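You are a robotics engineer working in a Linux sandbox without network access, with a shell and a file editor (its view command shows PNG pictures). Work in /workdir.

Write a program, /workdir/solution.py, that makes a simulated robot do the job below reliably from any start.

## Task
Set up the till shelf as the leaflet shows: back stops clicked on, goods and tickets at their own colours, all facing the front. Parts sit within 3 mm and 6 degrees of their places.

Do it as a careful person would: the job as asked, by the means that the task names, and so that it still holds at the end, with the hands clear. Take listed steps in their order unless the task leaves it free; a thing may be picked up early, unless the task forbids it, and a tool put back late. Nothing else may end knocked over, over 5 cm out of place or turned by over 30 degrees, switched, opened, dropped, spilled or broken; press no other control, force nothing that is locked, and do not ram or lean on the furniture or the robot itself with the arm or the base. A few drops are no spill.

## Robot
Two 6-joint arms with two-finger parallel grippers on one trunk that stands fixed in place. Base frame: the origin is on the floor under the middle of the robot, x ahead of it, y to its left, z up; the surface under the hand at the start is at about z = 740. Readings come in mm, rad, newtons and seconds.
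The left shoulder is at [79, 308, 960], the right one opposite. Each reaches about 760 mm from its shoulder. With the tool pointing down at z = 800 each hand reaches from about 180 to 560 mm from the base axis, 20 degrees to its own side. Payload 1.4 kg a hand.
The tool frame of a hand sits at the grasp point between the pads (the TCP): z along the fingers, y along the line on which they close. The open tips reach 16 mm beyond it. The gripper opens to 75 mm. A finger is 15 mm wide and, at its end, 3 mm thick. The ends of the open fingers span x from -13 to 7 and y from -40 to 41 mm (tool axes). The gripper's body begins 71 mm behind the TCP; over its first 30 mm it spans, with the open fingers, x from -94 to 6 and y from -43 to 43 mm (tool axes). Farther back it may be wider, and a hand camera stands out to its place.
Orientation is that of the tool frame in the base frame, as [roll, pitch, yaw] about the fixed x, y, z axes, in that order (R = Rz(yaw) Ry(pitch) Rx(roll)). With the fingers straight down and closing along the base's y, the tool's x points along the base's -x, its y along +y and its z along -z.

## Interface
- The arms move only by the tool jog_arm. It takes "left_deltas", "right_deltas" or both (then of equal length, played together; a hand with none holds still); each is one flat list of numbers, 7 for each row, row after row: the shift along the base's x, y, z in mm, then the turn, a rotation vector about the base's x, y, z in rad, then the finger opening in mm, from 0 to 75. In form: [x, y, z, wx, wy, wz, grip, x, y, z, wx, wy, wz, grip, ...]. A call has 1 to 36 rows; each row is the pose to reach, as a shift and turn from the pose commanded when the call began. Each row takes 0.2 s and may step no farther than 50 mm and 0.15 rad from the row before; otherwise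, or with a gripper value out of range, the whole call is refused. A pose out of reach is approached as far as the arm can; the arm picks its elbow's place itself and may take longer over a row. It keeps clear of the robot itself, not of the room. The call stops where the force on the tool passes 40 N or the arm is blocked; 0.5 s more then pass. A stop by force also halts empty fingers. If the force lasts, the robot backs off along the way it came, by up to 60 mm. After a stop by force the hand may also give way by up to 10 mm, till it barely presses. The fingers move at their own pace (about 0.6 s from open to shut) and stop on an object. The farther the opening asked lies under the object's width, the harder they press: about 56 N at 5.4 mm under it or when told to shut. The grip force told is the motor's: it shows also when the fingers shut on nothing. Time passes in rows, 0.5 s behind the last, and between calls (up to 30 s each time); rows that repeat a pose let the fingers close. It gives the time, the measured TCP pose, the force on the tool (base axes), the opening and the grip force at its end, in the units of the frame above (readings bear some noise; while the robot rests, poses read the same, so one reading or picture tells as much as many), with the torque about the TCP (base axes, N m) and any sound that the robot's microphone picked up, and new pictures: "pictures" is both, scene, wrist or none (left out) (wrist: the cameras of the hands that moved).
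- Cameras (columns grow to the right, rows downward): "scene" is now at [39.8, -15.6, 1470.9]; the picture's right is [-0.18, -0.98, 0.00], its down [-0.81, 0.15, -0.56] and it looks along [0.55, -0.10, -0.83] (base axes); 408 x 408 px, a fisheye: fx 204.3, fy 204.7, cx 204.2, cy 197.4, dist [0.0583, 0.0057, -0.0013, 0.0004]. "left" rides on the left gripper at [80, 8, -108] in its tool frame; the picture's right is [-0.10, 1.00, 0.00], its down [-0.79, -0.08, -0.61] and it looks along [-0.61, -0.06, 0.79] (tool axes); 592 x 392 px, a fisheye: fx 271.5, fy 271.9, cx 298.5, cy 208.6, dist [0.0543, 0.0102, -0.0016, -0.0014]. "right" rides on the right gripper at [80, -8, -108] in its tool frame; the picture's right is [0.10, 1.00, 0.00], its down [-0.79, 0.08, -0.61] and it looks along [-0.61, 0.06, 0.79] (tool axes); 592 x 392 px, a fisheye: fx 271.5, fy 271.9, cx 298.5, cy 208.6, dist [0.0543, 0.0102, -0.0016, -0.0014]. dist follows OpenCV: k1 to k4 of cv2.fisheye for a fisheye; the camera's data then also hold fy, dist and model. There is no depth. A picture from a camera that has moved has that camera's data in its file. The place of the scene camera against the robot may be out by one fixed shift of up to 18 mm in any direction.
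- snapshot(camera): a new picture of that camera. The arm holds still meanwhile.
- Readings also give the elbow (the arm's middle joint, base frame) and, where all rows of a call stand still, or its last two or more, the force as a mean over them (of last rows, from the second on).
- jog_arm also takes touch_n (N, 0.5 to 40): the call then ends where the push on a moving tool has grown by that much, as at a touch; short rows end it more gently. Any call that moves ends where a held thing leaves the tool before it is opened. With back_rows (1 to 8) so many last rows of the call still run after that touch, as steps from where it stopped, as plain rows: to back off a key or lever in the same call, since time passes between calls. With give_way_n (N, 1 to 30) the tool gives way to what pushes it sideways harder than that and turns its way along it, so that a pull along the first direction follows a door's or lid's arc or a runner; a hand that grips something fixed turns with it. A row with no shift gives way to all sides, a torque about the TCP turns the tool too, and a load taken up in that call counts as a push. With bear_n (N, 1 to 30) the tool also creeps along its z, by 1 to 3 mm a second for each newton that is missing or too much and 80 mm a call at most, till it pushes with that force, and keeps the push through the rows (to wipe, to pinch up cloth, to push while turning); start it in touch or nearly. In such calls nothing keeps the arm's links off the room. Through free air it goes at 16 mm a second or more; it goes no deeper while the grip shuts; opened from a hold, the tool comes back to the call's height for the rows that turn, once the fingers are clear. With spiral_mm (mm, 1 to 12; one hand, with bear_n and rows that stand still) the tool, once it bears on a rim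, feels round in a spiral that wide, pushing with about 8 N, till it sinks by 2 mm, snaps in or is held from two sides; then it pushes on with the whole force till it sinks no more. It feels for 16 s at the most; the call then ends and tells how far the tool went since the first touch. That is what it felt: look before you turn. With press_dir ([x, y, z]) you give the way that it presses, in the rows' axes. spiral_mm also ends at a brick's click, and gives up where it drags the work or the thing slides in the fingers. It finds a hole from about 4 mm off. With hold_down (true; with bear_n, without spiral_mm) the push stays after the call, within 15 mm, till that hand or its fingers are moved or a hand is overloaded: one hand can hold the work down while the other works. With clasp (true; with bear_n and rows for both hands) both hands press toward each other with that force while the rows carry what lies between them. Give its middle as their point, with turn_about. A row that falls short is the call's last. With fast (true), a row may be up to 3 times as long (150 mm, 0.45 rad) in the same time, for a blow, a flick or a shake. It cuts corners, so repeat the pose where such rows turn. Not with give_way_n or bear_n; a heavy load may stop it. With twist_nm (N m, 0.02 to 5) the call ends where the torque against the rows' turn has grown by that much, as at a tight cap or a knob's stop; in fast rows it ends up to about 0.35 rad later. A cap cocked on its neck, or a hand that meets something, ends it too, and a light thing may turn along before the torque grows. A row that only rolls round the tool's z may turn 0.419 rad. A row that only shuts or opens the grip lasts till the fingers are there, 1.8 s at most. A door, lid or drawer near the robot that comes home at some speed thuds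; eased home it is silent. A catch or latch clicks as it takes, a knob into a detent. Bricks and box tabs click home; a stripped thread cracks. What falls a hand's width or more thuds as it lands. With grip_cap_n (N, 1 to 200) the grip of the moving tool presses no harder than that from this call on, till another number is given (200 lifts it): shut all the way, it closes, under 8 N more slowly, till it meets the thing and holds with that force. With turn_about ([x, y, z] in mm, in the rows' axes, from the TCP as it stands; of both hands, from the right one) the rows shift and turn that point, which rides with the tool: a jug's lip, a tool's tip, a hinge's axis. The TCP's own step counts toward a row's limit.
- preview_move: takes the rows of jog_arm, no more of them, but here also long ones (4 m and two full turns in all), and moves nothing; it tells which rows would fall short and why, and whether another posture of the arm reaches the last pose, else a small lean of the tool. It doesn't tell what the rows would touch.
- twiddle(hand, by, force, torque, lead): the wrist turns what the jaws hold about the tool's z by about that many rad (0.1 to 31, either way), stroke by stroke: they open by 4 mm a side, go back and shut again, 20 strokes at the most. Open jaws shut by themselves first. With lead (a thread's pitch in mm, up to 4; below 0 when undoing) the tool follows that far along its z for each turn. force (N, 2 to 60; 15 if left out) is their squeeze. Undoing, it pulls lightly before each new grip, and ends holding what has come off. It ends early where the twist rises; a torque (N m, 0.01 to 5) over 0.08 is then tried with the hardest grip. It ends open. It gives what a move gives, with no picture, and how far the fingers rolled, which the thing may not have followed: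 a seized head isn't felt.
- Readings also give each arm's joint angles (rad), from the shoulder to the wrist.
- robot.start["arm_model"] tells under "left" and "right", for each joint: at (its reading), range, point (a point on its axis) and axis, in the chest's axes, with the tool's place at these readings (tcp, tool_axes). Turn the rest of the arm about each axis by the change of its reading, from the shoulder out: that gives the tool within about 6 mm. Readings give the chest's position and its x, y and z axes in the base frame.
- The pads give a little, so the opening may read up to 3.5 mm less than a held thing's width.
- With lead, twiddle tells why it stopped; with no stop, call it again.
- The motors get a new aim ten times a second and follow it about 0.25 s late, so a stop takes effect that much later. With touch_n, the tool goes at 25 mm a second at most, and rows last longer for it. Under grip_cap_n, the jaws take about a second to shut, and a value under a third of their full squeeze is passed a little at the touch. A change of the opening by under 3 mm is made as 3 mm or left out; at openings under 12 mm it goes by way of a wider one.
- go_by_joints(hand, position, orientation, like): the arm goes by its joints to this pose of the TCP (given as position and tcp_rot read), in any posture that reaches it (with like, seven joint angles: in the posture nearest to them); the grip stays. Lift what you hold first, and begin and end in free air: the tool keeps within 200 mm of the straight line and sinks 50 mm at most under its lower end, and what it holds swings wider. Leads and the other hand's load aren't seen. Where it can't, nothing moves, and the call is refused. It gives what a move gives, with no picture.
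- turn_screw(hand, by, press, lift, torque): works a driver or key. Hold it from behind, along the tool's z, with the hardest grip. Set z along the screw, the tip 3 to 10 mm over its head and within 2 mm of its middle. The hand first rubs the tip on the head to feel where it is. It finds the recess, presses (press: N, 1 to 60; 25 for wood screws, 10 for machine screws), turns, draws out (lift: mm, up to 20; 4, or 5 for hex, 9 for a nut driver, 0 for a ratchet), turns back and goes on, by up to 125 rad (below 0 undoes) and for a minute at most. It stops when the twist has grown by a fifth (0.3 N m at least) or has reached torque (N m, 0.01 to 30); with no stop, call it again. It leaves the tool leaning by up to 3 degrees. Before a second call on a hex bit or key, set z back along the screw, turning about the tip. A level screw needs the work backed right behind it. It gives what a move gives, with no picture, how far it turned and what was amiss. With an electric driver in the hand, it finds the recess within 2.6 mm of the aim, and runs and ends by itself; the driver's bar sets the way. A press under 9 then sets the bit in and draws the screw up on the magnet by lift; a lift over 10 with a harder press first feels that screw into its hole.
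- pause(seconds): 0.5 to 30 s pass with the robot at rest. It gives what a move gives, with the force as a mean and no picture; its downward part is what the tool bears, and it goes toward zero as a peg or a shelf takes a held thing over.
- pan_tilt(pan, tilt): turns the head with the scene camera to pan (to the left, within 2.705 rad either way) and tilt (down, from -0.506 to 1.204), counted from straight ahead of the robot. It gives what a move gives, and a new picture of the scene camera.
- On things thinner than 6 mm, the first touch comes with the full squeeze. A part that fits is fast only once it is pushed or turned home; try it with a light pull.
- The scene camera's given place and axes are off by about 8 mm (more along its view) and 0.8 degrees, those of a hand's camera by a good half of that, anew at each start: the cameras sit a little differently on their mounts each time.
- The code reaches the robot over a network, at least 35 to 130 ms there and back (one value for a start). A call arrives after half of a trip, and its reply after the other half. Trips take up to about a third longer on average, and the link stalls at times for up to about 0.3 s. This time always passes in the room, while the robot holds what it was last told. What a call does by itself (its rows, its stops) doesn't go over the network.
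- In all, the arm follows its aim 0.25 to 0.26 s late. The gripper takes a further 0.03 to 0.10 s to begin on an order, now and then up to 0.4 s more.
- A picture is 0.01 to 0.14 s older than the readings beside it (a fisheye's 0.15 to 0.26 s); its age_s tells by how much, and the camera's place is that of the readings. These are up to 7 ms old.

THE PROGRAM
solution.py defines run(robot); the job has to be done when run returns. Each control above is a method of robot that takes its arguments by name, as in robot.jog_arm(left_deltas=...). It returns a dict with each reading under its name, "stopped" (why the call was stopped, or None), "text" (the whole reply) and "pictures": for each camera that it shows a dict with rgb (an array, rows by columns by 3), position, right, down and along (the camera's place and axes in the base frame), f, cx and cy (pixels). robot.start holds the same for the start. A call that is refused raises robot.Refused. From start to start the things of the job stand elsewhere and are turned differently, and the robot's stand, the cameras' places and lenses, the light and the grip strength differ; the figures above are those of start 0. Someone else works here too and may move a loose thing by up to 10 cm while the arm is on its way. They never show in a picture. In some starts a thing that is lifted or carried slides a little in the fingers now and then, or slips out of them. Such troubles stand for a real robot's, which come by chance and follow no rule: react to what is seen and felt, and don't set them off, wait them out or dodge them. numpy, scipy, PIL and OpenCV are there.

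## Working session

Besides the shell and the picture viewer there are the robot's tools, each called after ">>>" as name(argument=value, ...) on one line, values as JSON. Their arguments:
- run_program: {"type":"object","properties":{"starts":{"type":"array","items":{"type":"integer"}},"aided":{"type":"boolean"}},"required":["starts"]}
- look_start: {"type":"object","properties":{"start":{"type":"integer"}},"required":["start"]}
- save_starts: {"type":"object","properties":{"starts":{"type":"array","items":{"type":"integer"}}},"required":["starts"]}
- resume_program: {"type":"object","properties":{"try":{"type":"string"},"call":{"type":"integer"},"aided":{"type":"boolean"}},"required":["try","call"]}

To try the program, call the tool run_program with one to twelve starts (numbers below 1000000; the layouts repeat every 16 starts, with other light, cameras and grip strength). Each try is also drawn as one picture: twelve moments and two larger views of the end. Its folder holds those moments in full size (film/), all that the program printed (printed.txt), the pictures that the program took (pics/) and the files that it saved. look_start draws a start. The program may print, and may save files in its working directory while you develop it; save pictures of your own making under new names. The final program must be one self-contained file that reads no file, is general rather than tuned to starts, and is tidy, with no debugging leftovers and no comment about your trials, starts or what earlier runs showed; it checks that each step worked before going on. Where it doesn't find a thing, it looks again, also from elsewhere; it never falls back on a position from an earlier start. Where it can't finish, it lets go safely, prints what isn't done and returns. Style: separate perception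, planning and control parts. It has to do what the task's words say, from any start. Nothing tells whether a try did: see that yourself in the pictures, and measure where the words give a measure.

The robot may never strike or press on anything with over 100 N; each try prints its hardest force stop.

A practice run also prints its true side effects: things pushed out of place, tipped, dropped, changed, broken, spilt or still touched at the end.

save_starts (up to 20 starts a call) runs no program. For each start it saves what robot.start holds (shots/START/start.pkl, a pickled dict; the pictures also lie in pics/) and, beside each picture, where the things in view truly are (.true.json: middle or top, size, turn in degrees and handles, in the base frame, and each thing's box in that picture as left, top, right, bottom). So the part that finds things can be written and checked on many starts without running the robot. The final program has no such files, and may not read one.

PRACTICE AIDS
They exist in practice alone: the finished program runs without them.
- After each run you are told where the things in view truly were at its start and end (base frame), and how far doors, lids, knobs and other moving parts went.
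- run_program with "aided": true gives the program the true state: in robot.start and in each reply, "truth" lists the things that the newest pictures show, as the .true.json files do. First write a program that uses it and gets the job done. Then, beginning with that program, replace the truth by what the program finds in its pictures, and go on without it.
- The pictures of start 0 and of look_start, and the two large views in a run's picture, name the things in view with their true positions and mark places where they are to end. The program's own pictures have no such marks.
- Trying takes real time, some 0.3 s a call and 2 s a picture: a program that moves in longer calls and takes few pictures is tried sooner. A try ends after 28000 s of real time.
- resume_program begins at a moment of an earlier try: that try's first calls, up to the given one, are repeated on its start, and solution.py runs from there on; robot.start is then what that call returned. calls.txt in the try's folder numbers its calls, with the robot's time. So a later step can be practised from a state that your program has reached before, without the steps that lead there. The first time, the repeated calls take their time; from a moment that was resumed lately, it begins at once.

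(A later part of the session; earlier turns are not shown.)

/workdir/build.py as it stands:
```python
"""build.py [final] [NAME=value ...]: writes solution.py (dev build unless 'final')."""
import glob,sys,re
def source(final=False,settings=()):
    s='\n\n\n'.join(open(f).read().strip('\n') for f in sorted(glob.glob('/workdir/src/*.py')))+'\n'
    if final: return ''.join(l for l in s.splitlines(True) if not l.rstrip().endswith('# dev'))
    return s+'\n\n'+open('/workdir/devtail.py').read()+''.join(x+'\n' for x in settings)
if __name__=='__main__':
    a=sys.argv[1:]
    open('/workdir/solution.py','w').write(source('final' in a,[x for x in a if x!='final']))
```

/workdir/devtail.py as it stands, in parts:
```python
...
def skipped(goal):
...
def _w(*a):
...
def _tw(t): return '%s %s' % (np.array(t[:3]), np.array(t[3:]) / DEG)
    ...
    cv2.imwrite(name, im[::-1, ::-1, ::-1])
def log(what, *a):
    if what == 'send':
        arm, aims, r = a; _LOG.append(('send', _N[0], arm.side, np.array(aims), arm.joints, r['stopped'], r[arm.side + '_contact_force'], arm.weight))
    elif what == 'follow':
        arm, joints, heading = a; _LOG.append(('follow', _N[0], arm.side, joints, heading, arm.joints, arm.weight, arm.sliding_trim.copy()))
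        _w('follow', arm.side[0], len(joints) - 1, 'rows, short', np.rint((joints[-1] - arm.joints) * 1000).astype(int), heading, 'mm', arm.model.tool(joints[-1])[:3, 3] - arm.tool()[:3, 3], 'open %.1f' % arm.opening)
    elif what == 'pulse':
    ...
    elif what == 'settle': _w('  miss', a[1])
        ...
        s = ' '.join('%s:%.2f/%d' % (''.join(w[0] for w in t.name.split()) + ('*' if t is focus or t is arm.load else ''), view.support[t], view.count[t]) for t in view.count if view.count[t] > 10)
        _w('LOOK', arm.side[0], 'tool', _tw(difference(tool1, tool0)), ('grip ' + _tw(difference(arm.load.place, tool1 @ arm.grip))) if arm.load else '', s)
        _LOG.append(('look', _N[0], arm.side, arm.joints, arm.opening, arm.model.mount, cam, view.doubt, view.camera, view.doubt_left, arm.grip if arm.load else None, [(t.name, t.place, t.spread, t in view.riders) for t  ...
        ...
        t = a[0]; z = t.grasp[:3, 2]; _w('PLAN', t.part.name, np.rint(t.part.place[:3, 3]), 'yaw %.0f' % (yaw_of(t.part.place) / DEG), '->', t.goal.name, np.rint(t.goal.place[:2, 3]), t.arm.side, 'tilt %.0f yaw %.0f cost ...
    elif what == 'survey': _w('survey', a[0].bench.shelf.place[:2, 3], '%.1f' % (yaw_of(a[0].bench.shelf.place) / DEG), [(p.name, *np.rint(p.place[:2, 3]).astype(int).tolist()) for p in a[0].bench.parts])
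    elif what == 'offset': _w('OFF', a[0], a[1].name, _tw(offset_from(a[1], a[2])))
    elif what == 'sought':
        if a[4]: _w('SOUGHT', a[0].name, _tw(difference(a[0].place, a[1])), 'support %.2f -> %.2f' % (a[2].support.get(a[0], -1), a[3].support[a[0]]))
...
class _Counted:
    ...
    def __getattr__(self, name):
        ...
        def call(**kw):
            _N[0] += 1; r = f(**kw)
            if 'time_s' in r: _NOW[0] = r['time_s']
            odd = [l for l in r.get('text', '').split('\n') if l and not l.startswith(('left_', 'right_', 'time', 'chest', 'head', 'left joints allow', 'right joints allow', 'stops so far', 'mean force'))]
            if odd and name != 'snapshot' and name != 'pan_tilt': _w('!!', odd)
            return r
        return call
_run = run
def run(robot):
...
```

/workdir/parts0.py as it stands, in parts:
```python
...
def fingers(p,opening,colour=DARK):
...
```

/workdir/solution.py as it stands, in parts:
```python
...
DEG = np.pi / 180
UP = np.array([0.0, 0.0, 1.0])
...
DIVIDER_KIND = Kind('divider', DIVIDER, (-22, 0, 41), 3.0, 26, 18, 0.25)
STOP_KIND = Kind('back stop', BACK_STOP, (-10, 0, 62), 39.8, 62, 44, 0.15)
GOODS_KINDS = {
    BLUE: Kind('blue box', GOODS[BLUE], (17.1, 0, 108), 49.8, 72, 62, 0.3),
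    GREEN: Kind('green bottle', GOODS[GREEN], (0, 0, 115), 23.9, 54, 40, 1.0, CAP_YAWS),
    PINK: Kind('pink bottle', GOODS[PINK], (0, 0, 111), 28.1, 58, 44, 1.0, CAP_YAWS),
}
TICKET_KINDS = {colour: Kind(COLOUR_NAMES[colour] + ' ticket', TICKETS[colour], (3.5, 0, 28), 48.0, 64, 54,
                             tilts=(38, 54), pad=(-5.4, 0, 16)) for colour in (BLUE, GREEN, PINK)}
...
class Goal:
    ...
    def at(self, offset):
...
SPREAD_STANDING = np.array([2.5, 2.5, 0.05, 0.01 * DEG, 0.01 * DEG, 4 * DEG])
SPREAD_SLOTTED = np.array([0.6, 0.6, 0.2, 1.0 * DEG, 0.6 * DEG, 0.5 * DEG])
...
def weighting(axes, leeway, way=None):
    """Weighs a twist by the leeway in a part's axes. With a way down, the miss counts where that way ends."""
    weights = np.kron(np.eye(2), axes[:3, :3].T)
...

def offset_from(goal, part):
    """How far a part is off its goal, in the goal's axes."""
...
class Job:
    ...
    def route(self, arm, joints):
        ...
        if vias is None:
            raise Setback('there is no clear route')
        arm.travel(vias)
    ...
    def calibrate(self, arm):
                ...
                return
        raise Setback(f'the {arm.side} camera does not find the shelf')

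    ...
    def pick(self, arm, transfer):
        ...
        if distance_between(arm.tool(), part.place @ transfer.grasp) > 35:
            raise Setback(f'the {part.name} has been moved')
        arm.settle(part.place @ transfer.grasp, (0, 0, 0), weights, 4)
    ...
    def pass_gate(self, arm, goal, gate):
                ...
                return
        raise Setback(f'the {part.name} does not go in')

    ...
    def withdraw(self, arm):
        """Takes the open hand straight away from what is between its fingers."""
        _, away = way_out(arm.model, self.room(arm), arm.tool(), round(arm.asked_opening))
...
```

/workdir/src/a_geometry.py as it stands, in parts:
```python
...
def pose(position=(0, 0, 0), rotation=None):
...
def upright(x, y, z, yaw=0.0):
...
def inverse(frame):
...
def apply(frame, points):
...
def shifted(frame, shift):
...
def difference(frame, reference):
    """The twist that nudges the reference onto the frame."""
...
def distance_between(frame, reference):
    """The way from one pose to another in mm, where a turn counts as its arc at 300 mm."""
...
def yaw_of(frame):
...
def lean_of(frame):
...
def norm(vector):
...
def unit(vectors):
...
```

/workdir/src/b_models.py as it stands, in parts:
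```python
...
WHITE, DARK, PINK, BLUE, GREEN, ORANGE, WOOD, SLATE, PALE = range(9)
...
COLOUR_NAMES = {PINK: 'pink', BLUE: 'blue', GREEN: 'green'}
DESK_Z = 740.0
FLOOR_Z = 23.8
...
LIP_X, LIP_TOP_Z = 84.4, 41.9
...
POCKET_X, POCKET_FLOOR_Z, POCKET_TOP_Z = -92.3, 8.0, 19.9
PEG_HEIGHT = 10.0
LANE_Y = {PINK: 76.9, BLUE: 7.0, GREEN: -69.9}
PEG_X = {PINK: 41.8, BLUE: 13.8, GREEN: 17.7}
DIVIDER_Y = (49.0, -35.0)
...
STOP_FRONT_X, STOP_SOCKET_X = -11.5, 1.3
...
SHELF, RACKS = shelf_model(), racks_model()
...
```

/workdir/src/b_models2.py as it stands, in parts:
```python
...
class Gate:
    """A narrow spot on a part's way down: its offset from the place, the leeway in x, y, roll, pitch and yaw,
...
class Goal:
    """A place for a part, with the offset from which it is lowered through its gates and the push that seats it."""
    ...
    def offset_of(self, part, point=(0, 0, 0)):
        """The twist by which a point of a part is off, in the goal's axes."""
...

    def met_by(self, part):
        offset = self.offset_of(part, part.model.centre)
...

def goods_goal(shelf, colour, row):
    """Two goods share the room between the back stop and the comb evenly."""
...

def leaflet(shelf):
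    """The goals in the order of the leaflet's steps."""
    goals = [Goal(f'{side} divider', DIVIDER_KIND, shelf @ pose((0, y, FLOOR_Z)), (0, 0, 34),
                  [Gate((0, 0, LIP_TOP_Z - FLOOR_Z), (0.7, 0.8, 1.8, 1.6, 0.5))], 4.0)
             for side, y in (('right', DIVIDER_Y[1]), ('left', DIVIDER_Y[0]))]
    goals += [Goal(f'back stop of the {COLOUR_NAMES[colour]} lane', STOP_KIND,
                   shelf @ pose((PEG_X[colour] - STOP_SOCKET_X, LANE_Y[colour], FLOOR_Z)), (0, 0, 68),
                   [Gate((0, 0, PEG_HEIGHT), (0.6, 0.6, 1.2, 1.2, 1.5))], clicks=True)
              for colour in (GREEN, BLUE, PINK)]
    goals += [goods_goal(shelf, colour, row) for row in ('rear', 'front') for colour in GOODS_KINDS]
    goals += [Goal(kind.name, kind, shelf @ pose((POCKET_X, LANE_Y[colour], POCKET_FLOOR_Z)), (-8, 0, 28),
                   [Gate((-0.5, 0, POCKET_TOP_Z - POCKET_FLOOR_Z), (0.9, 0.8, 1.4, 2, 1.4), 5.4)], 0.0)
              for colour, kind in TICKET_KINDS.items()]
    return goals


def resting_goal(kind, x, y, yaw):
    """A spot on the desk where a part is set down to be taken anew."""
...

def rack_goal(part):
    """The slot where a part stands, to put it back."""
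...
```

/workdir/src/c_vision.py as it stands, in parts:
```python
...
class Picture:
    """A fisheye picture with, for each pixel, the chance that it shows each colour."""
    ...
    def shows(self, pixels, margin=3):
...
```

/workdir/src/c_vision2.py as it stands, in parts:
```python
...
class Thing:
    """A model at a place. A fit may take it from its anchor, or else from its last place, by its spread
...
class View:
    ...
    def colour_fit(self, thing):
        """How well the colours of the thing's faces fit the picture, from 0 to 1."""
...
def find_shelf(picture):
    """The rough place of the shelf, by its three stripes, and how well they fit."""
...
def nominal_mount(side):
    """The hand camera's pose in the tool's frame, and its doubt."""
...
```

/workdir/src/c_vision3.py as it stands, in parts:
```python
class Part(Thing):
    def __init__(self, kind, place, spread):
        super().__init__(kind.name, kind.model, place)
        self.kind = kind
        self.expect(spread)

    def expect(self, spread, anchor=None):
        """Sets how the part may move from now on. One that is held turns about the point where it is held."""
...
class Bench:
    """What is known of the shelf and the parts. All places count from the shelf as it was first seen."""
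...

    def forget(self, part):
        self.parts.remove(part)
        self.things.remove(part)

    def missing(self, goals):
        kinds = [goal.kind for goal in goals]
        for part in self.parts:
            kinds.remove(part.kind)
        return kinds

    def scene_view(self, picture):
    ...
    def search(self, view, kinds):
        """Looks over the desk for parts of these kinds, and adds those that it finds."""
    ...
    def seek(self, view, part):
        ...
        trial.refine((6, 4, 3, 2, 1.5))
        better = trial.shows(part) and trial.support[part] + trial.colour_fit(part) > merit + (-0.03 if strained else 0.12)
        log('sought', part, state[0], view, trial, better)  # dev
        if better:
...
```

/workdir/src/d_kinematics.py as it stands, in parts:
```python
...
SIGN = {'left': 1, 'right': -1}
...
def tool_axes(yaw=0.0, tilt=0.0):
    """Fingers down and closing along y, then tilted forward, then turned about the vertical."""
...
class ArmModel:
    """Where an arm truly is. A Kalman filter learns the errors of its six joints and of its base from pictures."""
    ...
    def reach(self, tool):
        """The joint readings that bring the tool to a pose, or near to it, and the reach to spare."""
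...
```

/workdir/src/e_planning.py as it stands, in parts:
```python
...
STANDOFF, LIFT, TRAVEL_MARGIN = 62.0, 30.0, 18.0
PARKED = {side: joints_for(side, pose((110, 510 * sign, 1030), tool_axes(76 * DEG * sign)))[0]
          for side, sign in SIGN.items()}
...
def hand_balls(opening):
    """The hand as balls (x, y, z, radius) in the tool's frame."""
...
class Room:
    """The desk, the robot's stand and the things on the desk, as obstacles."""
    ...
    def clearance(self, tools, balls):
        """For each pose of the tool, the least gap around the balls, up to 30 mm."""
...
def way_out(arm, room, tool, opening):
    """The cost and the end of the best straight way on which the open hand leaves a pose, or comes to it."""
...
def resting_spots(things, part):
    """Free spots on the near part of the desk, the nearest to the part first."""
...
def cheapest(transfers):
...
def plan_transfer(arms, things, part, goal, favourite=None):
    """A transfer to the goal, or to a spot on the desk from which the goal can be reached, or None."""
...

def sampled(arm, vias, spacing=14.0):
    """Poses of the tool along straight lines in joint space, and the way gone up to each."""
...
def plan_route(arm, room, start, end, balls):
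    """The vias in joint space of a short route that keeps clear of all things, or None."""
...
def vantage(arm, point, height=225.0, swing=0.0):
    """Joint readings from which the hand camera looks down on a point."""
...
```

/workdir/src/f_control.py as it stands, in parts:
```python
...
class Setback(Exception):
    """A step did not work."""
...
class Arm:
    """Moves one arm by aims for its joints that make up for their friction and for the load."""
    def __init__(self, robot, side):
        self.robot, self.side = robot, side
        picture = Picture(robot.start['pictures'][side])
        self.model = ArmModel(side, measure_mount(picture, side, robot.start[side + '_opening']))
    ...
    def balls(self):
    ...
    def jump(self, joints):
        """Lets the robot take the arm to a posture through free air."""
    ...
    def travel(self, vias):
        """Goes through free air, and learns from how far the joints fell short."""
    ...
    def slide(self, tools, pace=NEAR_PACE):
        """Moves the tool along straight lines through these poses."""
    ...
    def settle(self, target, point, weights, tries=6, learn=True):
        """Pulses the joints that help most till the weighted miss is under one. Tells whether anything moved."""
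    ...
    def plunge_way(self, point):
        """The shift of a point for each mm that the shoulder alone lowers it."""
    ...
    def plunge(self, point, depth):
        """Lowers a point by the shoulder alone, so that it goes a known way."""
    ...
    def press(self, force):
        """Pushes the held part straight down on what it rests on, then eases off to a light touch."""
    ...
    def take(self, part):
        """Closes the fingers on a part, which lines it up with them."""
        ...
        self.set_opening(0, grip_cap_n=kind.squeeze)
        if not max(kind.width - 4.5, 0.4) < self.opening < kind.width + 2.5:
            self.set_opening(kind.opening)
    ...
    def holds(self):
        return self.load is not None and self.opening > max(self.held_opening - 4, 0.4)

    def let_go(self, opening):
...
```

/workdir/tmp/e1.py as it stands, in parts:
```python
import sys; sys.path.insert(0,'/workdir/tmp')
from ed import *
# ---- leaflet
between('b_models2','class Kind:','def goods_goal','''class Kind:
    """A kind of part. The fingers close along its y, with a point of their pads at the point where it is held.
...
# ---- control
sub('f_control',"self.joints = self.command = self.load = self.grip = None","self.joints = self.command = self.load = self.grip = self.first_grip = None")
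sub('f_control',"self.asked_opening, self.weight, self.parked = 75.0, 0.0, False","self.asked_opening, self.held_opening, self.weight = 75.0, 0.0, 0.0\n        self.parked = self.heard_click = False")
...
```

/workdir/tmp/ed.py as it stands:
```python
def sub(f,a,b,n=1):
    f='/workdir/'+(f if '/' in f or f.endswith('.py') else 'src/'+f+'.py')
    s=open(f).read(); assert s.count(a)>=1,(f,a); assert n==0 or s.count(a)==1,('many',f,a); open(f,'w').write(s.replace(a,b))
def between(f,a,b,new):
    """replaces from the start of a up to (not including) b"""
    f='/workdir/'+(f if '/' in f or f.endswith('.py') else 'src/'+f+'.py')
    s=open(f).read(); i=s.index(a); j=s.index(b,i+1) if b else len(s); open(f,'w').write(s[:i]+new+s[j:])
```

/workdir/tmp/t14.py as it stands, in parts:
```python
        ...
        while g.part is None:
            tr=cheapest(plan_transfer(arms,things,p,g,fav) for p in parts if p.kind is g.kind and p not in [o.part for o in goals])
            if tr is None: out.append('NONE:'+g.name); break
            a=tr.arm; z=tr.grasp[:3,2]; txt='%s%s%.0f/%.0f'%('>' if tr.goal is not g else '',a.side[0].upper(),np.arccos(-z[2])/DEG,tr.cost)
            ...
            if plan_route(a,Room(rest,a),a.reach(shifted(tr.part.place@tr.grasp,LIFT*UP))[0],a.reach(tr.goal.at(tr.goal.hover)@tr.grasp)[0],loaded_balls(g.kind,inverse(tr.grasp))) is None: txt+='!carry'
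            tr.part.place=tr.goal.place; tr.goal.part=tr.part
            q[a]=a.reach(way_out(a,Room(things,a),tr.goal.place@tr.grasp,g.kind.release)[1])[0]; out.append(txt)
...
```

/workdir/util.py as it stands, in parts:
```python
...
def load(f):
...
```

```bash
cd /workdir && cat > src/g_job.py <<'E'
# ======================================================================================
# The job
# ======================================================================================

GATE_HOVER, GATE_EXCESS = 5.0, 4.0
PROBES = ((0, 0), (0, 0), (-1, 0), (1, 0), (0, 1), (0, -1))
CLICK_FORCES = (17, 21, 24, 27)
HEAD_POSES = ((0.2, 0.95), (0.55, 0.95), (-0.25, 0.95))
SWEEP_POINTS = ((560, -330), (560, -80), (560, 150), (560, 380), (500, 620))
MOST_TRIES = 7


def weighting(axes, leeway, way=None):
    """Weighs a twist by the leeway in a part's axes. With a way down, the miss counts where that way ends."""
    weights = np.kron(np.eye(2), axes[:3, :3].T)
    if way is not None:
        weights[:2, 2] += weights[:2, :3] @ (way + UP)
    return weights / np.reshape(leeway, (6, 1))


class Job:
    def __init__(self, robot):
        self.robot = robot
        self.arms = {side: Arm(robot, side) for side in SIGN}
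        self.models = [arm.model for arm in self.arms.values()]
        self.bench, self.goals, self.upset = None, [], False

    # ---- getting about

    def room(self, arm):
        return Room([thing for thing in self.bench.things if thing is not arm.load], arm.model)

    def go(self, arm, joints):
        for other in self.arms.values():
            if other is not arm:
                self.park(other)
        self.route(arm, joints)

    def route(self, arm, joints):
        vias = plan_route(arm.model, self.room(arm), arm.joints, joints, arm.balls())
        log('route', arm, vias)  # dev
        if vias is None:
            raise Setback('there is no clear route')
        arm.travel(vias)

    def park(self, arm):
        if not arm.parked:
            self.route(arm, PARKED[arm.side])
            arm.parked = True

    def withdraw(self, arm):
        """Takes the open hand straight away from what is between its fingers."""
        _, away = way_out(arm.model, self.room(arm), arm.tool(), round(arm.asked_opening))
        arm.slide([shifted(arm.tool(), STANDOFF * unit(UP - arm.tool()[:3, 2])) if away is None else away])

    def favourite(self):
        return next((arm.model for arm in self.arms.values() if not arm.parked), None)

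    # ---- looking

    def look(self, arm, focus=None):
        return self.bench.look(arm, arm.picture(), focus)

    def look_down(self, arm, point, focus=None, swing=0.0):
        self.go(arm, vantage(arm.model, point, swing=swing))
        return self.look(arm, focus)

    def scene_picture(self, pan, tilt):
        self.robot.pan_tilt(pan=pan, tilt=tilt)
        self.robot.pause(seconds=0.5)
        return Picture(self.robot.snapshot(camera='scene')['pictures']['scene'])

    def survey(self):
        """Looks over the desk with the scene camera till the shelf and all parts are found."""
        for head in HEAD_POSES:
            if self.bench and not self.bench.missing(self.goals):
                break
            picture = self.scene_picture(*head)
            if self.bench is None:
                place, score = find_shelf(picture)
                if score < 0.45:
                    continue
                self.bench = Bench(picture, place)
                self.goals = leaflet(self.bench.shelf.place)
            self.bench.search(self.bench.scene_view(picture), self.bench.missing(self.goals))
        log('survey', self)  # dev

    def calibrate(self, arm):
        for swing in (0.0, 0.2, -0.2):
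            if not arm.model.calibrated:
                self.look_down(arm, self.bench.shelf.place[:3, 3], swing=swing)
        if not arm.model.calibrated:
            raise Setback(f'the {arm.side} camera does not find the shelf')

    def spare_parts(self, kind):
        placed = [goal.part for goal in self.goals]
        return [part for part in self.bench.parts if part.kind is kind and part not in placed]

    def sweep(self, kind):
        """Looks over the desk with the hand cameras till a part of this kind is found."""
        for x, y in SWEEP_POINTS:
            if not self.spare_parts(kind):
                arm = self.arms['left' if y > 0 else 'right']
                self.calibrate(arm)
                self.bench.search(self.look_down(arm, np.array([x, y, DESK_Z])), [kind])

    def lose(self, part):
        self.bench.forget(part)
        for goal in self.goals:
            if goal.part is part:
                goal.part = None

    # ---- taking a part

    def choose(self, goal):
        if goal.part:
            return goal.part
        self.sweep(goal.kind)
        if not self.spare_parts(goal.kind):
            raise Setback(f'no {goal.kind.name} is to be found')
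        pending = [other for other in self.goals[self.goals.index(goal):] if not other.part]
        return choose_part(self.models, self.bench.things, self.spare_parts(goal.kind), pending, self.favourite())

    def approach(self, part, goal):
        """Brings a hand close to a part, with the part in sight."""
        seen = False
        for _ in range(6):
            transfer = plan_transfer(self.models, self.bench.things, part, goal, self.favourite())
            if transfer is None:
                raise Setback(f'the {part.name} cannot be brought there')
            log('plan', transfer)  # dev
            arm = self.arms[transfer.arm.side]
            if not arm.model.calibrated:
                self.calibrate(arm)
                continue
            if seen and distance_between(arm.tool(), transfer.standoff) < 45:
                return arm, transfer
            arm.asked_opening = part.kind.opening
            self.go(arm, arm.model.reach(transfer.standoff)[0])
            seen = self.look(arm, part).shows(part)
            if not seen and not self.look_down(arm, part.place[:3, 3], part).shows(part):
                self.lose(part)
                raise Setback(f'the {part.name} is not where it was')
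        raise Setback(f'the {part.name} cannot be approached')

    def pick(self, arm, transfer):
        part = transfer.part
        weights = weighting(part.place, (2, 2, 2, 2 * DEG, 5 * DEG, 2 * DEG))
        arm.slide([transfer.standoff] * (distance_between(arm.tool(), transfer.standoff) > 15)
                  + [part.place @ transfer.grasp])
        self.look(arm, part)
        if distance_between(arm.tool(), part.place @ transfer.grasp) > 35:
            raise Setback(f'the {part.name} has been moved')
        arm.settle(part.place @ transfer.grasp, (0, 0, 0), weights, 4)
        arm.take(part)
        for goal in self.goals:
            if goal.part is part:
                goal.part = None
                return self.lift(arm, goal)
        arm.slide([shifted(arm.tool(), LIFT * UP)])

    # ---- setting a part down

    def lift(self, arm, goal):
        """Takes the held part straight up out of a goal."""
        arm.weight = arm.load.kind.weight
        rise = goal.hover[2] - goal.offset_of(arm.load)[2]
        if rise > 5:
            arm.slide([shifted(arm.tool(), rise * UP)])

    def line_up(self, arm, passage, leeway):
        """Brings the held part to where a plunge takes it through a passage."""
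        way = arm.plunge_way(passage[:3, 3])
        weights = weighting(passage, np.insert(leeway, 2, 3.0), way)
        for attempt in range(4):
            tool = shifted(passage, -GATE_HOVER * way) @ inverse(arm.grip)
            if distance_between(arm.tool(), tool) > 14 and attempt == 0:
                arm.slide([tool])
            if not arm.settle(tool, arm.grip[:3, 3], weights) and attempt > 0:
                return
            self.look(arm)

    def pass_gate(self, arm, goal, gate):
        part, through = arm.load, gate.offset[2] - gate.depth
        for probe in PROBES:
            if not can_place(arm.model, self.room(arm), goal, arm.grip):
                raise Setback(f'the {part.name} has slid too far in the fingers')
            self.line_up(arm, goal.at(gate.offset + np.r_[gate.leeway[:2] * probe, 0]), gate.leeway)
            log('offset', 'lined', goal, part)  # dev
            arm.plunge(part.place[:3, 3], goal.offset_of(part)[2] - through + GATE_EXCESS)
            log('offset', 'plunged', goal, part)  # dev
            self.look(arm)
            log('offset', 'seen', goal, part)  # dev
            if goal.offset_of(part)[2] < through:
                return
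        raise Setback(f'the {part.name} does not go in')

    def seat(self, arm, goal):
        """Brings a part that is through its gates to the bottom, and pushes it home."""
        part = arm.load
        if goal.offset_of(part)[2] > 1.5:
            arm.slide([goal.at((0, 0, -0.5)) @ inverse(arm.grip)], 6)
        if goal.clicks:
            for force in CLICK_FORCES:
                arm.press(force)
                if arm.heard_click:
                    return
            raise Setback(f'the {part.name} does not click on')
        arm.press(goal.push)
        self.look(arm)
        log('offset', 'seated', goal, part)  # dev
        if goal in self.goals and not goal.met_by(part, foot=True):
            raise Setback(f'the {part.name} does not sit right')

    def lower(self, arm, goal):
        """Takes the held part to a goal and down into it."""
        for tries_left in (2, 1, 0):
            try:
                self.go(arm, arm.model.reach(goal.at(goal.hover) @ inverse(arm.grip))[0])
                self.look(arm)
                for gate in goal.gates:
                    self.pass_gate(arm, goal, gate)
                return self.seat(arm, goal) if goal.push else None
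            except Setback as setback:
                log('RETRY', setback)  # dev
                if not arm.holds():
                    raise
                if goal.clicks and arm.heard_click:
                    return
                self.lift(arm, goal)
                if not tries_left:
                    raise setback

    def put(self, arm, goal):
        part = arm.load
        self.lower(arm, goal)
        arm.let_go(part.kind.release)
        goal.part, goal.done = part, goal.clicks
        part.expect(SPREAD_RELEASED, goal.settled(part))
        part.place = part.anchor
        self.withdraw(arm)
        seen = self.look(arm, part).shows(part)
        log('offset', 'left', goal, part)  # dev
        if goal not in self.goals and part.kind.stands:
            return part.expect(SPREAD_STANDING)
        if goal in self.goals and not goal.done and not (seen and goal.met_by(part)):
            seen = self.look_down(arm, part.place[:3, 3], part).shows(part)
            log('offset', 'again', goal, part)  # dev
            if not (seen and goal.met_by(part)):
                raise Setback(f'the {part.name} has not stayed in its place')
        part.expect(SPREAD_SLOTTED, part.place)
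        goal.done = True

    # ---- the whole

    def recover(self):
        """Frees the hands, takes them out of the way, and looks for what has been lost."""
        for arm in self.arms.values():
            if arm.holds():
                self.put(arm, plan_rest(arm.model, self.bench.things, arm.load, arm.grip))
            elif arm.load:
                self.lose(arm.load)
                arm.let_go(arm.load.kind.opening)
            elif not arm.parked:
                self.withdraw(arm)
        if self.bench.missing(self.goals):
            for arm in self.arms.values():
                self.park(arm)
            self.survey()

    def attempt(self, name, step, *arguments):
        """Does a step, after making good the last setback. Tells whether that went well."""
        try:
            if self.upset:
                self.recover()
            self.upset = False
            step(*arguments)
        except (Setback, self.robot.Refused) as setback:
            log('SETBACK', setback)  # dev
            print(f'{name}: {setback}')
            self.upset = True
        return not self.upset

    def carry(self, goal):
        arm, transfer = self.approach(self.choose(goal), goal)
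        self.pick(arm, transfer)
        self.put(arm, transfer.goal)

    def clear_hands(self):
        for arm in self.arms.values():
            self.park(arm)

    def do(self):
        for arm in self.arms.values():
            arm.jump(PARKED[arm.side])
            arm.parked = True
        self.survey()
        if self.bench is None:
            return print('Nothing is done: the shelf was not found.')
        for goal in self.goals:
            if skipped(goal): continue  # dev
            for _ in range(MOST_TRIES):
                if not goal.done:
                    self.attempt(goal.name, self.carry, goal)
        any(self.attempt('at the end', self.clear_hands) for _ in range(3))
        undone = [goal.name for goal in self.goals if not goal.done]
        undone = [goal.name for goal in self.goals if not goal.done and not skipped(goal)]  # dev
        print('Not done: ' + ', '.join(undone) if undone else 'The shelf is set up.')


def run(robot):
    Job(robot).do()
E
cat > tmp/e2.py <<'E'
import sys; sys.path.insert(0,'/workdir/tmp')
from ed import *
sub('f_control',"max(kind.width - 4.5, 0.4)","max(kind.width - 4.5, 1.0)")
sub('f_control',"max(self.held_opening - 4, 0.4)","max(self.held_opening - 4, 1.0)")
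between('b_models2','    def met_by','def goods_goal','''    def met_by(self, part, foot=False):
        """Whether the part's middle, or its foot, and its turn are as near to the place as the task asks."""
        offset = self.offset_of(part, (0, 0, 0) if foot else part.model.centre)
        return norm(offset[:3]) < SHIFT_ALLOWED and norm(offset[3:]) < TURN_ALLOWED

    def settled(self, part):
        """Where a part that is let go here comes to stand."""
        offset = self.offset_of(part)
        return self.place @ upright(offset[0], offset[1], 0, offset[5])


''')
between('b_models2','def rack_goal',None,'''def rack_goal(kind, slot):
    """A slot of a rack, where a part is put back."""
    return Goal('rack', kind, slot, (0, 0, 34), [Gate((0, 0, 20), (1, 0.8, 1.8, 1.6, 0.7), 12)], 0.0)
''')
sub('c_vision3',"""        self.kind = kind
        self.expect(spread)
""","""        self.kind, self.home = kind, place
        self.expect(spread)
""")
sub('c_vision3',"""    def forget(self, part):
        self.parts.remove(part)
        self.things.remove(part)
""","""    def forget(self, part):
        \"\"\"Gives up what was known of a part's place. One that needs a rack is to be looked for there.\"\"\"
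        if part.kind.stands:
            self.parts.remove(part)
            self.things.remove(part)
        else:
            part.place = part.home
            part.expect(SPREAD_RELEASED, part.home)
""")
sub('c_vision3',"""        better = trial.shows(part) and trial.support[part] + trial.colour_fit(part) > merit + (-0.03 if strained else 0.12)
""","""        lean = lean_of(inverse(state[0]) @ part.place)
        gain_needed = (-0.03 if strained else 0.1) + 0.01 * lean / DEG
        better = trial.shows(part) and trial.support[part] + trial.colour_fit(part) > merit + gain_needed
""")
sub('e_planning',"""def sampled(arm""",'''def choose_part(arms, things, parts, goals, favourite):
    """The part for the first of these goals. Of two parts, the other has to serve the next goal of their kind."""
    kinds = [goal.kind for goal in goals]

    def cost(part):
        transfers = [plan_transfer(arms, things, part, goals[0], favourite)]
        if len(parts) == 2 and kinds[0] in kinds[1:]:
            later = kinds.index(kinds[0], 1)
            filled = [thing for thing in things if thing is not part]
            filled += [Thing(goal.name, goal.kind.model, goal.place) for goal in goals[:later]]
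            transfers.append(plan_transfer(arms, filled, parts[1 - parts.index(part)], goals[later]))
        return sum(transfer.cost if transfer else penalty for transfer, penalty in zip(transfers, (2000, 1000)))

    return min(parts, key=cost) if len(parts) > 1 else parts[0]


def can_place(arm, room, goal, grip):
    """Whether the arm reaches a goal with a part as it holds it, with room for the hand."""
    tool = goal.place @ inverse(grip)
    return arm.reach(tool)[1] > -7 and room.clearance([tool], hand_balls(goal.kind.width))[0] > -2.5


def plan_rest(arm, things, part, grip):
    """A place where a held part can be set aside."""
    if not part.kind.stands:
        return rack_goal(part.kind, part.home)
    room = Room([thing for thing in things if thing is not part], arm)
    rests = [resting_goal(part.kind, *spot, yaw * DEG) for spot in resting_spots(things, part) for yaw in (0, -25, 25)]
    return next((rest for rest in rests if can_place(arm, room, rest, grip)
                 and arm.reach(rest.at(rest.hover) @ inverse(grip))[1] > 5), rests[0])


def sampled(arm''')
# dev logging with truth
sub('devtail.py',"""    elif what == 'offset': _w('OFF', a[0], a[1].name, _tw(offset_from(a[1], a[2])))""","""    elif what == 'offset': _w('OFF', a[0], a[1].name, _tw(a[1].offset_of(a[2])), _truth(a[2]) if a[0] not in ('plunged',) else '')""")
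sub('devtail.py',"""def log(what, *a):""","""_TRUE = {}; _JOB = []
_NAMES = {'green bottle': 'hand gel bottle', 'pink bottle': 'bubble mix bottle', 'blue box': 'cotton bud box', 'back stop': 'back stop', 'divider': 'shelf divider', **{c + ' ticket': c + ' price ticket' for c in ('pink', 'blue', 'green')}}
def _truth(part):
    if 'shelf' not in _TRUE or not _JOB: return ''
    s = _TRUE['shelf']; S = upright(s['centre'][0], s['centre'][1], 740, (s['yaw'] + 90) * DEG) @ pose((5.6, 0, 0))
    mine = inverse(_JOB[0].bench.shelf.place) @ part.place; c = apply(mine, part.model.centre)
    same = [(apply(inverse(S), t['centre']), t) for t in _TRUE['all'] if t['name'] == _NAMES[part.name]]
    if not same: return 'T none'
    p, t = min(same, key=lambda e: norm(e[0] - c))
    return 'T err %s yaw %.0f/%.0f tilt %.0f/%.0f' % (c - p, yaw_of(mine) / DEG, t['yaw'] - s['yaw'], lean_of(mine) / DEG, t['tilt'])
def log(what, *a):""")
sub('devtail.py',"""    elif what == 'survey': _w(""","""    elif what == 'survey':
        _JOB[:] = a[:1]
        if a[0].bench: _w(""")
sub('devtail.py',"""        _w('LOOK', arm.side[0], 'tool', _tw(difference(tool1, tool0)), ('grip ' + _tw(difference(arm.load.place, tool1 @ arm.grip))) if arm.load else '', s)""","""        _w('LOOK', arm.side[0], 'tool', _tw(difference(tool1, tool0)), ('grip ' + _tw(difference(arm.load.place, tool1 @ arm.grip))) if arm.load else '', s, _truth(arm.load or focus) if arm.load or focus else '')
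        _LOG.append(('truth', _N[0], _TRUE.get('all')))""")
sub('devtail.py',"""            if 'time_s' in r: _NOW[0] = r['time_s']
""","""            if 'time_s' in r: _NOW[0] = r['time_s']
            if r.get('truth'):
                _TRUE['all'] = r['truth']
                for t in r['truth']:
                    if t['name'] == 'till shelf': _TRUE['shelf'] = t
""")
sub('devtail.py',"if odd and name != 'snapshot' and name != 'pan_tilt'","odd = [l[:300] for l in odd if 'truth' not in l]\n            if odd and name != 'snapshot' and name != 'pan_tilt'")
sub('tmp/t14.py',"tr=cheapest(plan_transfer(arms,things,p,g,fav) for p in parts if p.kind is g.kind and p not in [o.part for o in goals])","tr=plan_transfer(arms,things,choose_part(arms,things,[p for p in parts if p.kind is g.kind and p not in [o.part for o in goals]],goals[goals.index(g):],fav),g,fav)")
sub('tmp/t14.py',"            tr.part.place=tr.goal.place;","            if not can_place(a,Room(rest,a),tr.goal,inverse(tr.grasp)): txt+='!can'\n            tr.part.place=tr.goal.place;")
E
python tmp/e2.py && (python tmp/t14.py 0 1 2 3 4 5 6 7 > tmp/o1.txt & python tmp/t14.py 8 9 10 11 12 13 14 15 > tmp/o2.txt; wait; cat tmp/o1.txt tmp/o2.txt)
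```

```text
0 L40/9 L30/5 >L20/78 R25/22 L45/33 L40/19 R40/17 R20/6 R40/7 R25/7 R20/5 R35/4 L38/26 L38/20 L38/20 13s
1 R35/6 R45/11 R35/21 >L20/78 R25/22 L45/30 R55/38 R20/5 R35/5 R20/7 R20/5 R45/8 L38/26 L43/29 L38/20 12s
2 L40/9 L30/5 >L20/78 R25/22 L40/28 L40/19 R40/54 R20/6 R50/16 R25/7 R20/5 R35/4 L38/26 L38/20 L38/20 12s
3 L40/9 L30/5 >L20/78 R25/22 L40/28 L40/19 R35/21 R20/6 R45/10 R25/7 R20/5 R35/4 L38/26 L38/20 L38/20 12s
4 R35/6 L35/12 R25/24 >L20/78 R25/22 L45/30 R45/20 R20/5 R35/5 R20/7 R20/5 R30/3 L38/26 L43/29 L38/20 11s
5 L20/3 L20/3 L20/16 L35/18 >L50/94 L20/16 L45/14 L20/5 L20/1 L25/8 L20/5 L55/23 L38/21 L38/21 L38/21 9s
6 L20/3 L20/3 L20/16 L40/19 >L60/101 L20/16 L40/11 L20/5 L20/1 L20/7 L25/6 L55/26 L38/21 L38/21 L38/21 9s
7 L40/9 L30/5 >L20/78 R25/22 L40/28 L40/19 R35/16 R20/6 R40/7 R25/7 R20/5 R40/5 L38/26 L38/20 L38/20 12s
8 L40/9 L30/5 R35/24 L45/30 L40/21 R30/16 R20/6 R40/7 R40/12 R20/5 R35/4 L38/26 L38/20 L38/20 17s
9 L40/9 L30/5 >L20/78 R25/22 L40/28 >L50/89 L40/19 R55/31 R20/6 R55/25 R25/7 R20/5 R35/4 L38/26 L38/20 L38/20 15s
10 L20/3 L20/3 L20/16 L20/16 >L65/113 L20/16 L35/10 L20/5 L20/1 L20/7 L30/8 L45/13 L38/21 L38/21 L38/21 10s
11 L40/9 L30/5 >L20/78 R25/22 L40/28 L40/19 R35/16 R20/6 R40/7 NONE:front blue box R20/5 R35/4 L38/26 L38/20 L38/20 25s
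12 L40/9 L30/5 >L20/78 R25/22 L40/28 >L50/92 L40/19 R35/16 R20/6 R45/8 NONE:front blue box R20/5 R35/4 L38/26 L38/20 L38/20 30s
13 L40/9 L30/5 >L20/78 R25/22 L40/28 L40/19 R35/16 R20/6 R40/7 R45/14 R20/5 R35/4 L38/26 L38/20 L38/20 22s
14 R35/6 R45/11 >L20/78 R20/22 >L20/78 R25/22 L45/30 R55/42 R20/5 R50/13 R20/7 R20/5 R30/3 L38/26 L43/29 L38/20 14s
15 L20/3 L20/3 L20/16 L20/16 L40/22 L35/10 L20/5 L20/1 L20/7 L30/8 L50/13 L38/21 L38/21 L38/21 7s
```

```bash
cd /workdir && cat > tmp/t34.py <<'E'
import sys; sys.path.insert(0,'/workdir')
from dev import *
LAY=pickle.load(open('tmp/layouts.pkl','rb'))
SH={s:(534,-50) for s in range(16)}; SH.update({s:(534,-100) for s in (1,4,14)}); SH.update({s:(484,300) for s in (5,6,10,15)})
KN={'hand gel bottle':GOODS_KINDS[GREEN],'bubble mix bottle':GOODS_KINDS[PINK],'cotton bud box':GOODS_KINDS[BLUE],'back stop':STOP_KIND,'shelf divider':DIVIDER_KIND,**{COLOUR_NAMES[c]+' price ticket':k for c,k in TICKET_KINDS.items()}}
for s in map(int,sys.argv[1:]):
    sh=upright(SH[s][0]+6,SH[s][1],740); goals=leaflet(sh)
    parts=[Part(KN[t['name']],upright(*t['centre'][:2],t['foot_top_z'][0],(t['yaw']+90)*DEG),None) for t in LAY[s] if t['name'] in KN and ('bottle' in t['name'] or 'box' in t['name'])]
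    print(s,[(p.name,*p.place[:2,3].astype(int).tolist(),round(yaw_of(p.place)/DEG)) for p in parts])
    things=[Thing('shelf',SHELF,sh),Thing('racks',RACKS,sh)]+parts
    arms=[ArmModel(x,nominal_mount(x)[0]) for x in SIGN]
    for p in parts:
        if 'box' not in p.name: continue
        for gi in (5,8):
            T=things+[Thing('x',g.kind.model,g.place) for g in goals[:gi]]
            tr=plan_transfer(arms,T,p,goals[gi]); print('  ',p.place[:2,3],goals[gi].name,tr and (tr.goal.name,round(tr.cost),round(np.arccos(-tr.grasp[2,2])/DEG)))
        k=p.kind; a=arms[1]; row=[]
        for tilt in k.tilts:
            g=pose(k.hold,tool_axes(0,tilt))@pose(-k.pad); t=p.place@g
            row.append('%d:%.0f/%.0f'%(round(tilt/DEG),a.reach(t)[1],Room(things,a).clearance([t],hand_balls(k.opening))[0]))
        print('    ',' '.join(row))
E
python tmp/t34.py 11 12
```

```text
11 [('pink bottle', 538, -263, 21), ('pink bottle', 668, -326, -6), ('blue box', 650, -231, 19), ('blue box', 451, -370, 39), ('green bottle', 454, -224, 19), ('green bottle', 567, -385, 0)]
   [ 650.0 -231.0] rear blue box None
   [ 650.0 -231.0] front blue box None
     10:-103/7 15:-82/7 20:-61/7 25:-39/7 30:-18/6 35:4/6 40:25/-2 45:45/-14 50:64/-26 55:83/-31 60:100/-27 65:115/-38 70:127/-44 75:130/-44 80:96/-43 85:63/-42
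   [ 451.0 -370.0] rear blue box ('rear blue box', 10, 35)
   [ 451.0 -370.0] front blue box ('front blue box', 7, 25)
     10:91/7 15:105/7 20:119/7 25:133/7 30:147/6 35:161/6 40:173/6 45:157/6 50:141/7 55:124/7 60:108/8 65:92/8 70:77/9 75:63/10 80:51/10 85:28/3
12 [('pink bottle', 553, -204, -9), ('pink bottle', 639, -338, 24), ('blue box', 662, -245, -16), ('blue box', 445, -355, 23), ('green bottle', 454, -237, -15), ('green bottle', 560, -389, 1)]
   [ 662.0 -245.0] rear blue box None
   [ 662.0 -245.0] front blue box None
     10:-112/7 15:-92/7 20:-72/7 25:-51/7 30:-31/6 35:-10/6 40:10/-2 45:29/-14 50:48/-26 55:65/-28 60:82/-27 65:96/-36 70:109/-41 75:119/-41 80:111/-40 85:77/-39
   [ 445.0 -355.0] rear blue box ('rear blue box', 10, 35)
   [ 445.0 -355.0] front blue box ('front blue box', 7, 25)
     10:96/7 15:114/7 20:132/7 25:151/7 30:169/6 35:178/6 40:160/6 45:143/6 50:127/7 55:111/7 60:97/8 65:84/8 70:73/9 75:64/10 80:14/10 85:-38/3
```

```bash
cd /workdir && cat > tmp/e3.py <<'E'
import sys; sys.path.insert(0,'/workdir/tmp')
from ed import *
between('e_planning','def choose_part','def can_place','''def choose_part(arms, things, parts, goals, limit=np.inf):
    """The least cost, if under the limit, of filling these goals in turn, and the part for the first of them."""
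    if not goals:
        return 0.0, None
    goal, options, chosen = goals[0], [], None
    for part in parts:
        if part.kind is goal.kind:
            transfer = plan_transfer(arms, things, part, goal)
            options.append((transfer.cost if transfer else 500 + 100 * len(goals), part))
    for cost, part in sorted(options, key=lambda option: option[0]) or [(0.0, None)]:
        if cost < limit:
            after = [thing for thing in things if thing is not part] + [Thing(goal.name, goal.kind.model, goal.place)]
            cost += choose_part(arms, after, [other for other in parts if other is not part], goals[1:], limit - cost)[0]
            if cost < limit:
                limit, chosen = cost, part
    return (limit, chosen) if chosen or not options else (np.inf, None)


''')
between('b_models2','def leaflet','def resting_goal','''def leaflet(shelf):
    """The leaflet's steps, each as a list of goals."""
    dividers = [Goal(f'{side} divider', DIVIDER_KIND, shelf @ pose((0, y, FLOOR_Z)), (0, 0, 34),
                     [Gate((0, 0, LIP_TOP_Z - FLOOR_Z), (0.7, 0.8, 1.8, 1.6, 0.5))], 4.0)
                for side, y in (('right', DIVIDER_Y[1]), ('left', DIVIDER_Y[0]))]
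    stops = [Goal(f'back stop of the {COLOUR_NAMES[colour]} lane', STOP_KIND,
                  shelf @ pose((PEG_X[colour] - STOP_SOCKET_X, LANE_Y[colour], FLOOR_Z)), (0, 0, 68),
                  [Gate((0, 0, PEG_HEIGHT), (0.6, 0.6, 1.2, 1.2, 1.5))], clicks=True)
             for colour in (GREEN, BLUE, PINK)]
    rear, front = ([goods_goal(shelf, colour, row) for colour in GOODS_KINDS] for row in ('rear', 'front'))
    tickets = [Goal(kind.name, kind, shelf @ pose((POCKET_X, LANE_Y[colour], POCKET_FLOOR_Z)), (-8, 0, 28),
                    [Gate((-0.5, 0, POCKET_TOP_Z - POCKET_FLOOR_Z), (0.9, 0.8, 1.4, 2, 1.4), 5.4)], 0.0)
               for colour, kind in TICKET_KINDS.items()]
    return [dividers, stops, rear, front, tickets]


''')
sub('g_job',"self.bench, self.goals, self.upset = None, [], False","self.bench, self.steps, self.goals, self.upset = None, [], [], False")
sub('g_job',"""                self.goals = leaflet(self.bench.shelf.place)
""","""                self.steps = leaflet(self.bench.shelf.place)
                self.goals = sum(self.steps, [])
""")
between('g_job','    def spare_parts','    def lose','''    def spare_parts(self, kinds):
        placed = [goal.part for goal in self.goals]
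        return [part for part in self.bench.parts if part.kind in kinds and part not in placed]

    def sweep(self, kind):
        """Looks over the desk with the hand cameras till a part of this kind is found."""
        for x, y in SWEEP_POINTS:
            if not self.spare_parts([kind]):
                arm = self.arms['left' if y > 0 else 'right']
                self.calibrate(arm)
                self.bench.search(self.look_down(arm, np.array([x, y, DESK_Z])), [kind])

''')
between('g_job','    def choose(self','    def approach','''    def choose(self, goal):
        """The part for a goal, with an eye on the goals that draw on the same parts."""
        if goal.part:
            return goal.part
        self.sweep(goal.kind)
        parts = self.spare_parts([goal.kind])
        if not parts:
            raise Setback(f'no {goal.kind.name} is to be found')
        if len(parts) == 1:
            return parts[0]
        kinds = [other.kind for step in self.steps if goal in step for other in step]
        pending = [other for other in self.goals if other.kind in kinds and not other.part and other is not goal]
        return choose_part(self.models, self.bench.things, self.spare_parts(kinds), [goal] + pending)[1]

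''')
sub('g_job',"""        for goal in self.goals:
            if skipped(goal): continue  # dev
            for _ in range(MOST_TRIES):
                if not goal.done:
                    self.attempt(goal.name, self.carry, goal)
""","""        for step in self.steps:
            for _, goal, _ in itertools.product(range(ROUNDS), step, range(TRIES_EACH_ROUND)):
                if skipped(goal): continue  # dev
                if not goal.done:
                    self.attempt(goal.name, self.carry, goal)
""")
sub('g_job',"MOST_TRIES = 7","ROUNDS, TRIES_EACH_ROUND = 2, 4")
sub('g_job',"""            elif not arm.parked:
                self.withdraw(arm)
""","""            elif self.room(arm).clearance([arm.tool()], arm.balls())[0] < 20:
                self.withdraw(arm)
""")
sub('tmp/t14.py',"goals=leaflet(sh)","steps=leaflet(sh); goals=sum(steps,[])")
between('tmp/t14.py',"            tr=plan_transfer","            if tr is None","""            kinds=[o.kind for st in steps if g in st for o in st]; sp=[p for p in parts if p.kind in kinds and p not in [o.part for o in goals]]; mine=[p for p in sp if p.kind is g.kind]
            tr=plan_transfer(arms,things,mine[0] if len(mine)==1 else choose_part(arms,things,sp,[g]+[o for o in goals if o.kind in kinds and not o.part and o is not g])[1],g,fav)
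""")
E
python tmp/e3.py && (python tmp/t14.py 0 1 2 3 4 5 6 7 > tmp/o1.txt & python tmp/t14.py 8 9 10 11 12 13 14 15 > tmp/o2.txt; wait; cat tmp/o1.txt tmp/o2.txt)
```

```text
0 L40/9 L30/5 >L20/78 R25/22 L45/32 L40/19 R40/17 R20/6 R40/7 R25/7 R20/5 R35/4 L38/26 L38/20 L38/20 20s
1 R35/6 R45/11 >L20/78 R20/22 R35/21 L45/30 R55/38 R20/5 R45/8 R20/7 R20/5 R30/3 L38/26 L43/29 L38/20 25s
2 L40/9 L30/5 >L20/78 R25/22 L40/28 L40/19 R35/16 R20/6 R40/7 R40/12 R20/5 R50/14 L38/26 L38/20 L38/20 16s
3 L40/9 L30/5 >L20/78 R25/22 L40/28 L40/19 R35/21 R20/6 R45/10 R25/7 R20/5 R35/4 L38/26 L38/20 L38/20 20s
4 R35/6 L35/12 >L20/78 R20/22 R25/18 L45/30 R45/20 R20/5 R35/5 R20/7 R20/5 R30/3 L38/26 L43/29 L38/20 20s
5 L20/3 L20/3 L20/16 L35/18 >L50/94 L20/16 L25/8 L20/5 L55/23 L45/14 L20/5 L20/1 L38/21 L38/21 L38/21 17s
6 L20/3 L20/3 L20/16 L40/19 >L60/101 L20/16 L40/11 L20/5 L20/1 L20/7 L25/6 L55/26 L38/21 L38/21 L38/21 14s
7 L40/9 L30/5 >L20/78 R25/22 L40/28 L40/19 R35/16 R20/6 R40/7 R25/7 R20/5 R35/4 L38/26 L38/20 L38/20 16s
8 L40/9 L30/5 R35/24 L45/30 L40/21 R30/16 R20/6 R40/7 R40/12 R20/5 R35/4 L38/26 L38/20 L38/20 40s
9 L40/9 L30/5 >L20/78 R25/22 L40/28 >L50/89 L40/19 R55/31 R20/6 R55/25 R25/7 R20/5 R35/4 L38/26 L38/20 L38/20 32s
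10 L20/3 L20/3 L20/16 L20/16 >L65/113 L20/16 L35/10 L20/5 L20/1 L20/7 L30/8 L45/13 L38/21 L38/21 L38/21 18s
11 L40/9 L30/5 >L20/78 R25/22 L40/28 L40/19 R35/16 R20/6 R40/7 R40/12 R20/5 R40/5 L38/26 L38/20 L38/20 39s
12 L40/9 L30/5 >L20/78 R25/22 L40/28 >L50/92 L40/19 R35/16 R20/6 R40/7 R45/14 R20/5 R40/5 L38/26 L38/20 L38/20 45s
13 L40/9 L30/5 >L20/78 R25/22 L40/28 L40/19 R35/16 R20/6 R40/7 R45/14 R20/5 R35/4 L38/26 L38/20 L38/20 35s
14 R35/6 R45/11 >L20/78 R20/22 >L20/78 R25/22 L45/30 R55/42 R20/5 R50/13 R20/7 R20/5 R30/3 L38/26 L43/29 L38/20 22s
15 L20/3 L20/3 L20/16 L20/16 L40/22 L35/10 L20/5 L20/1 L20/7 L30/8 L50/13 L38/21 L38/21 L38/21 10s
```

```bash
cd /workdir && python build.py "ONLY=['ticket']" && python -c "import solution"
```

```text
(no output)
```

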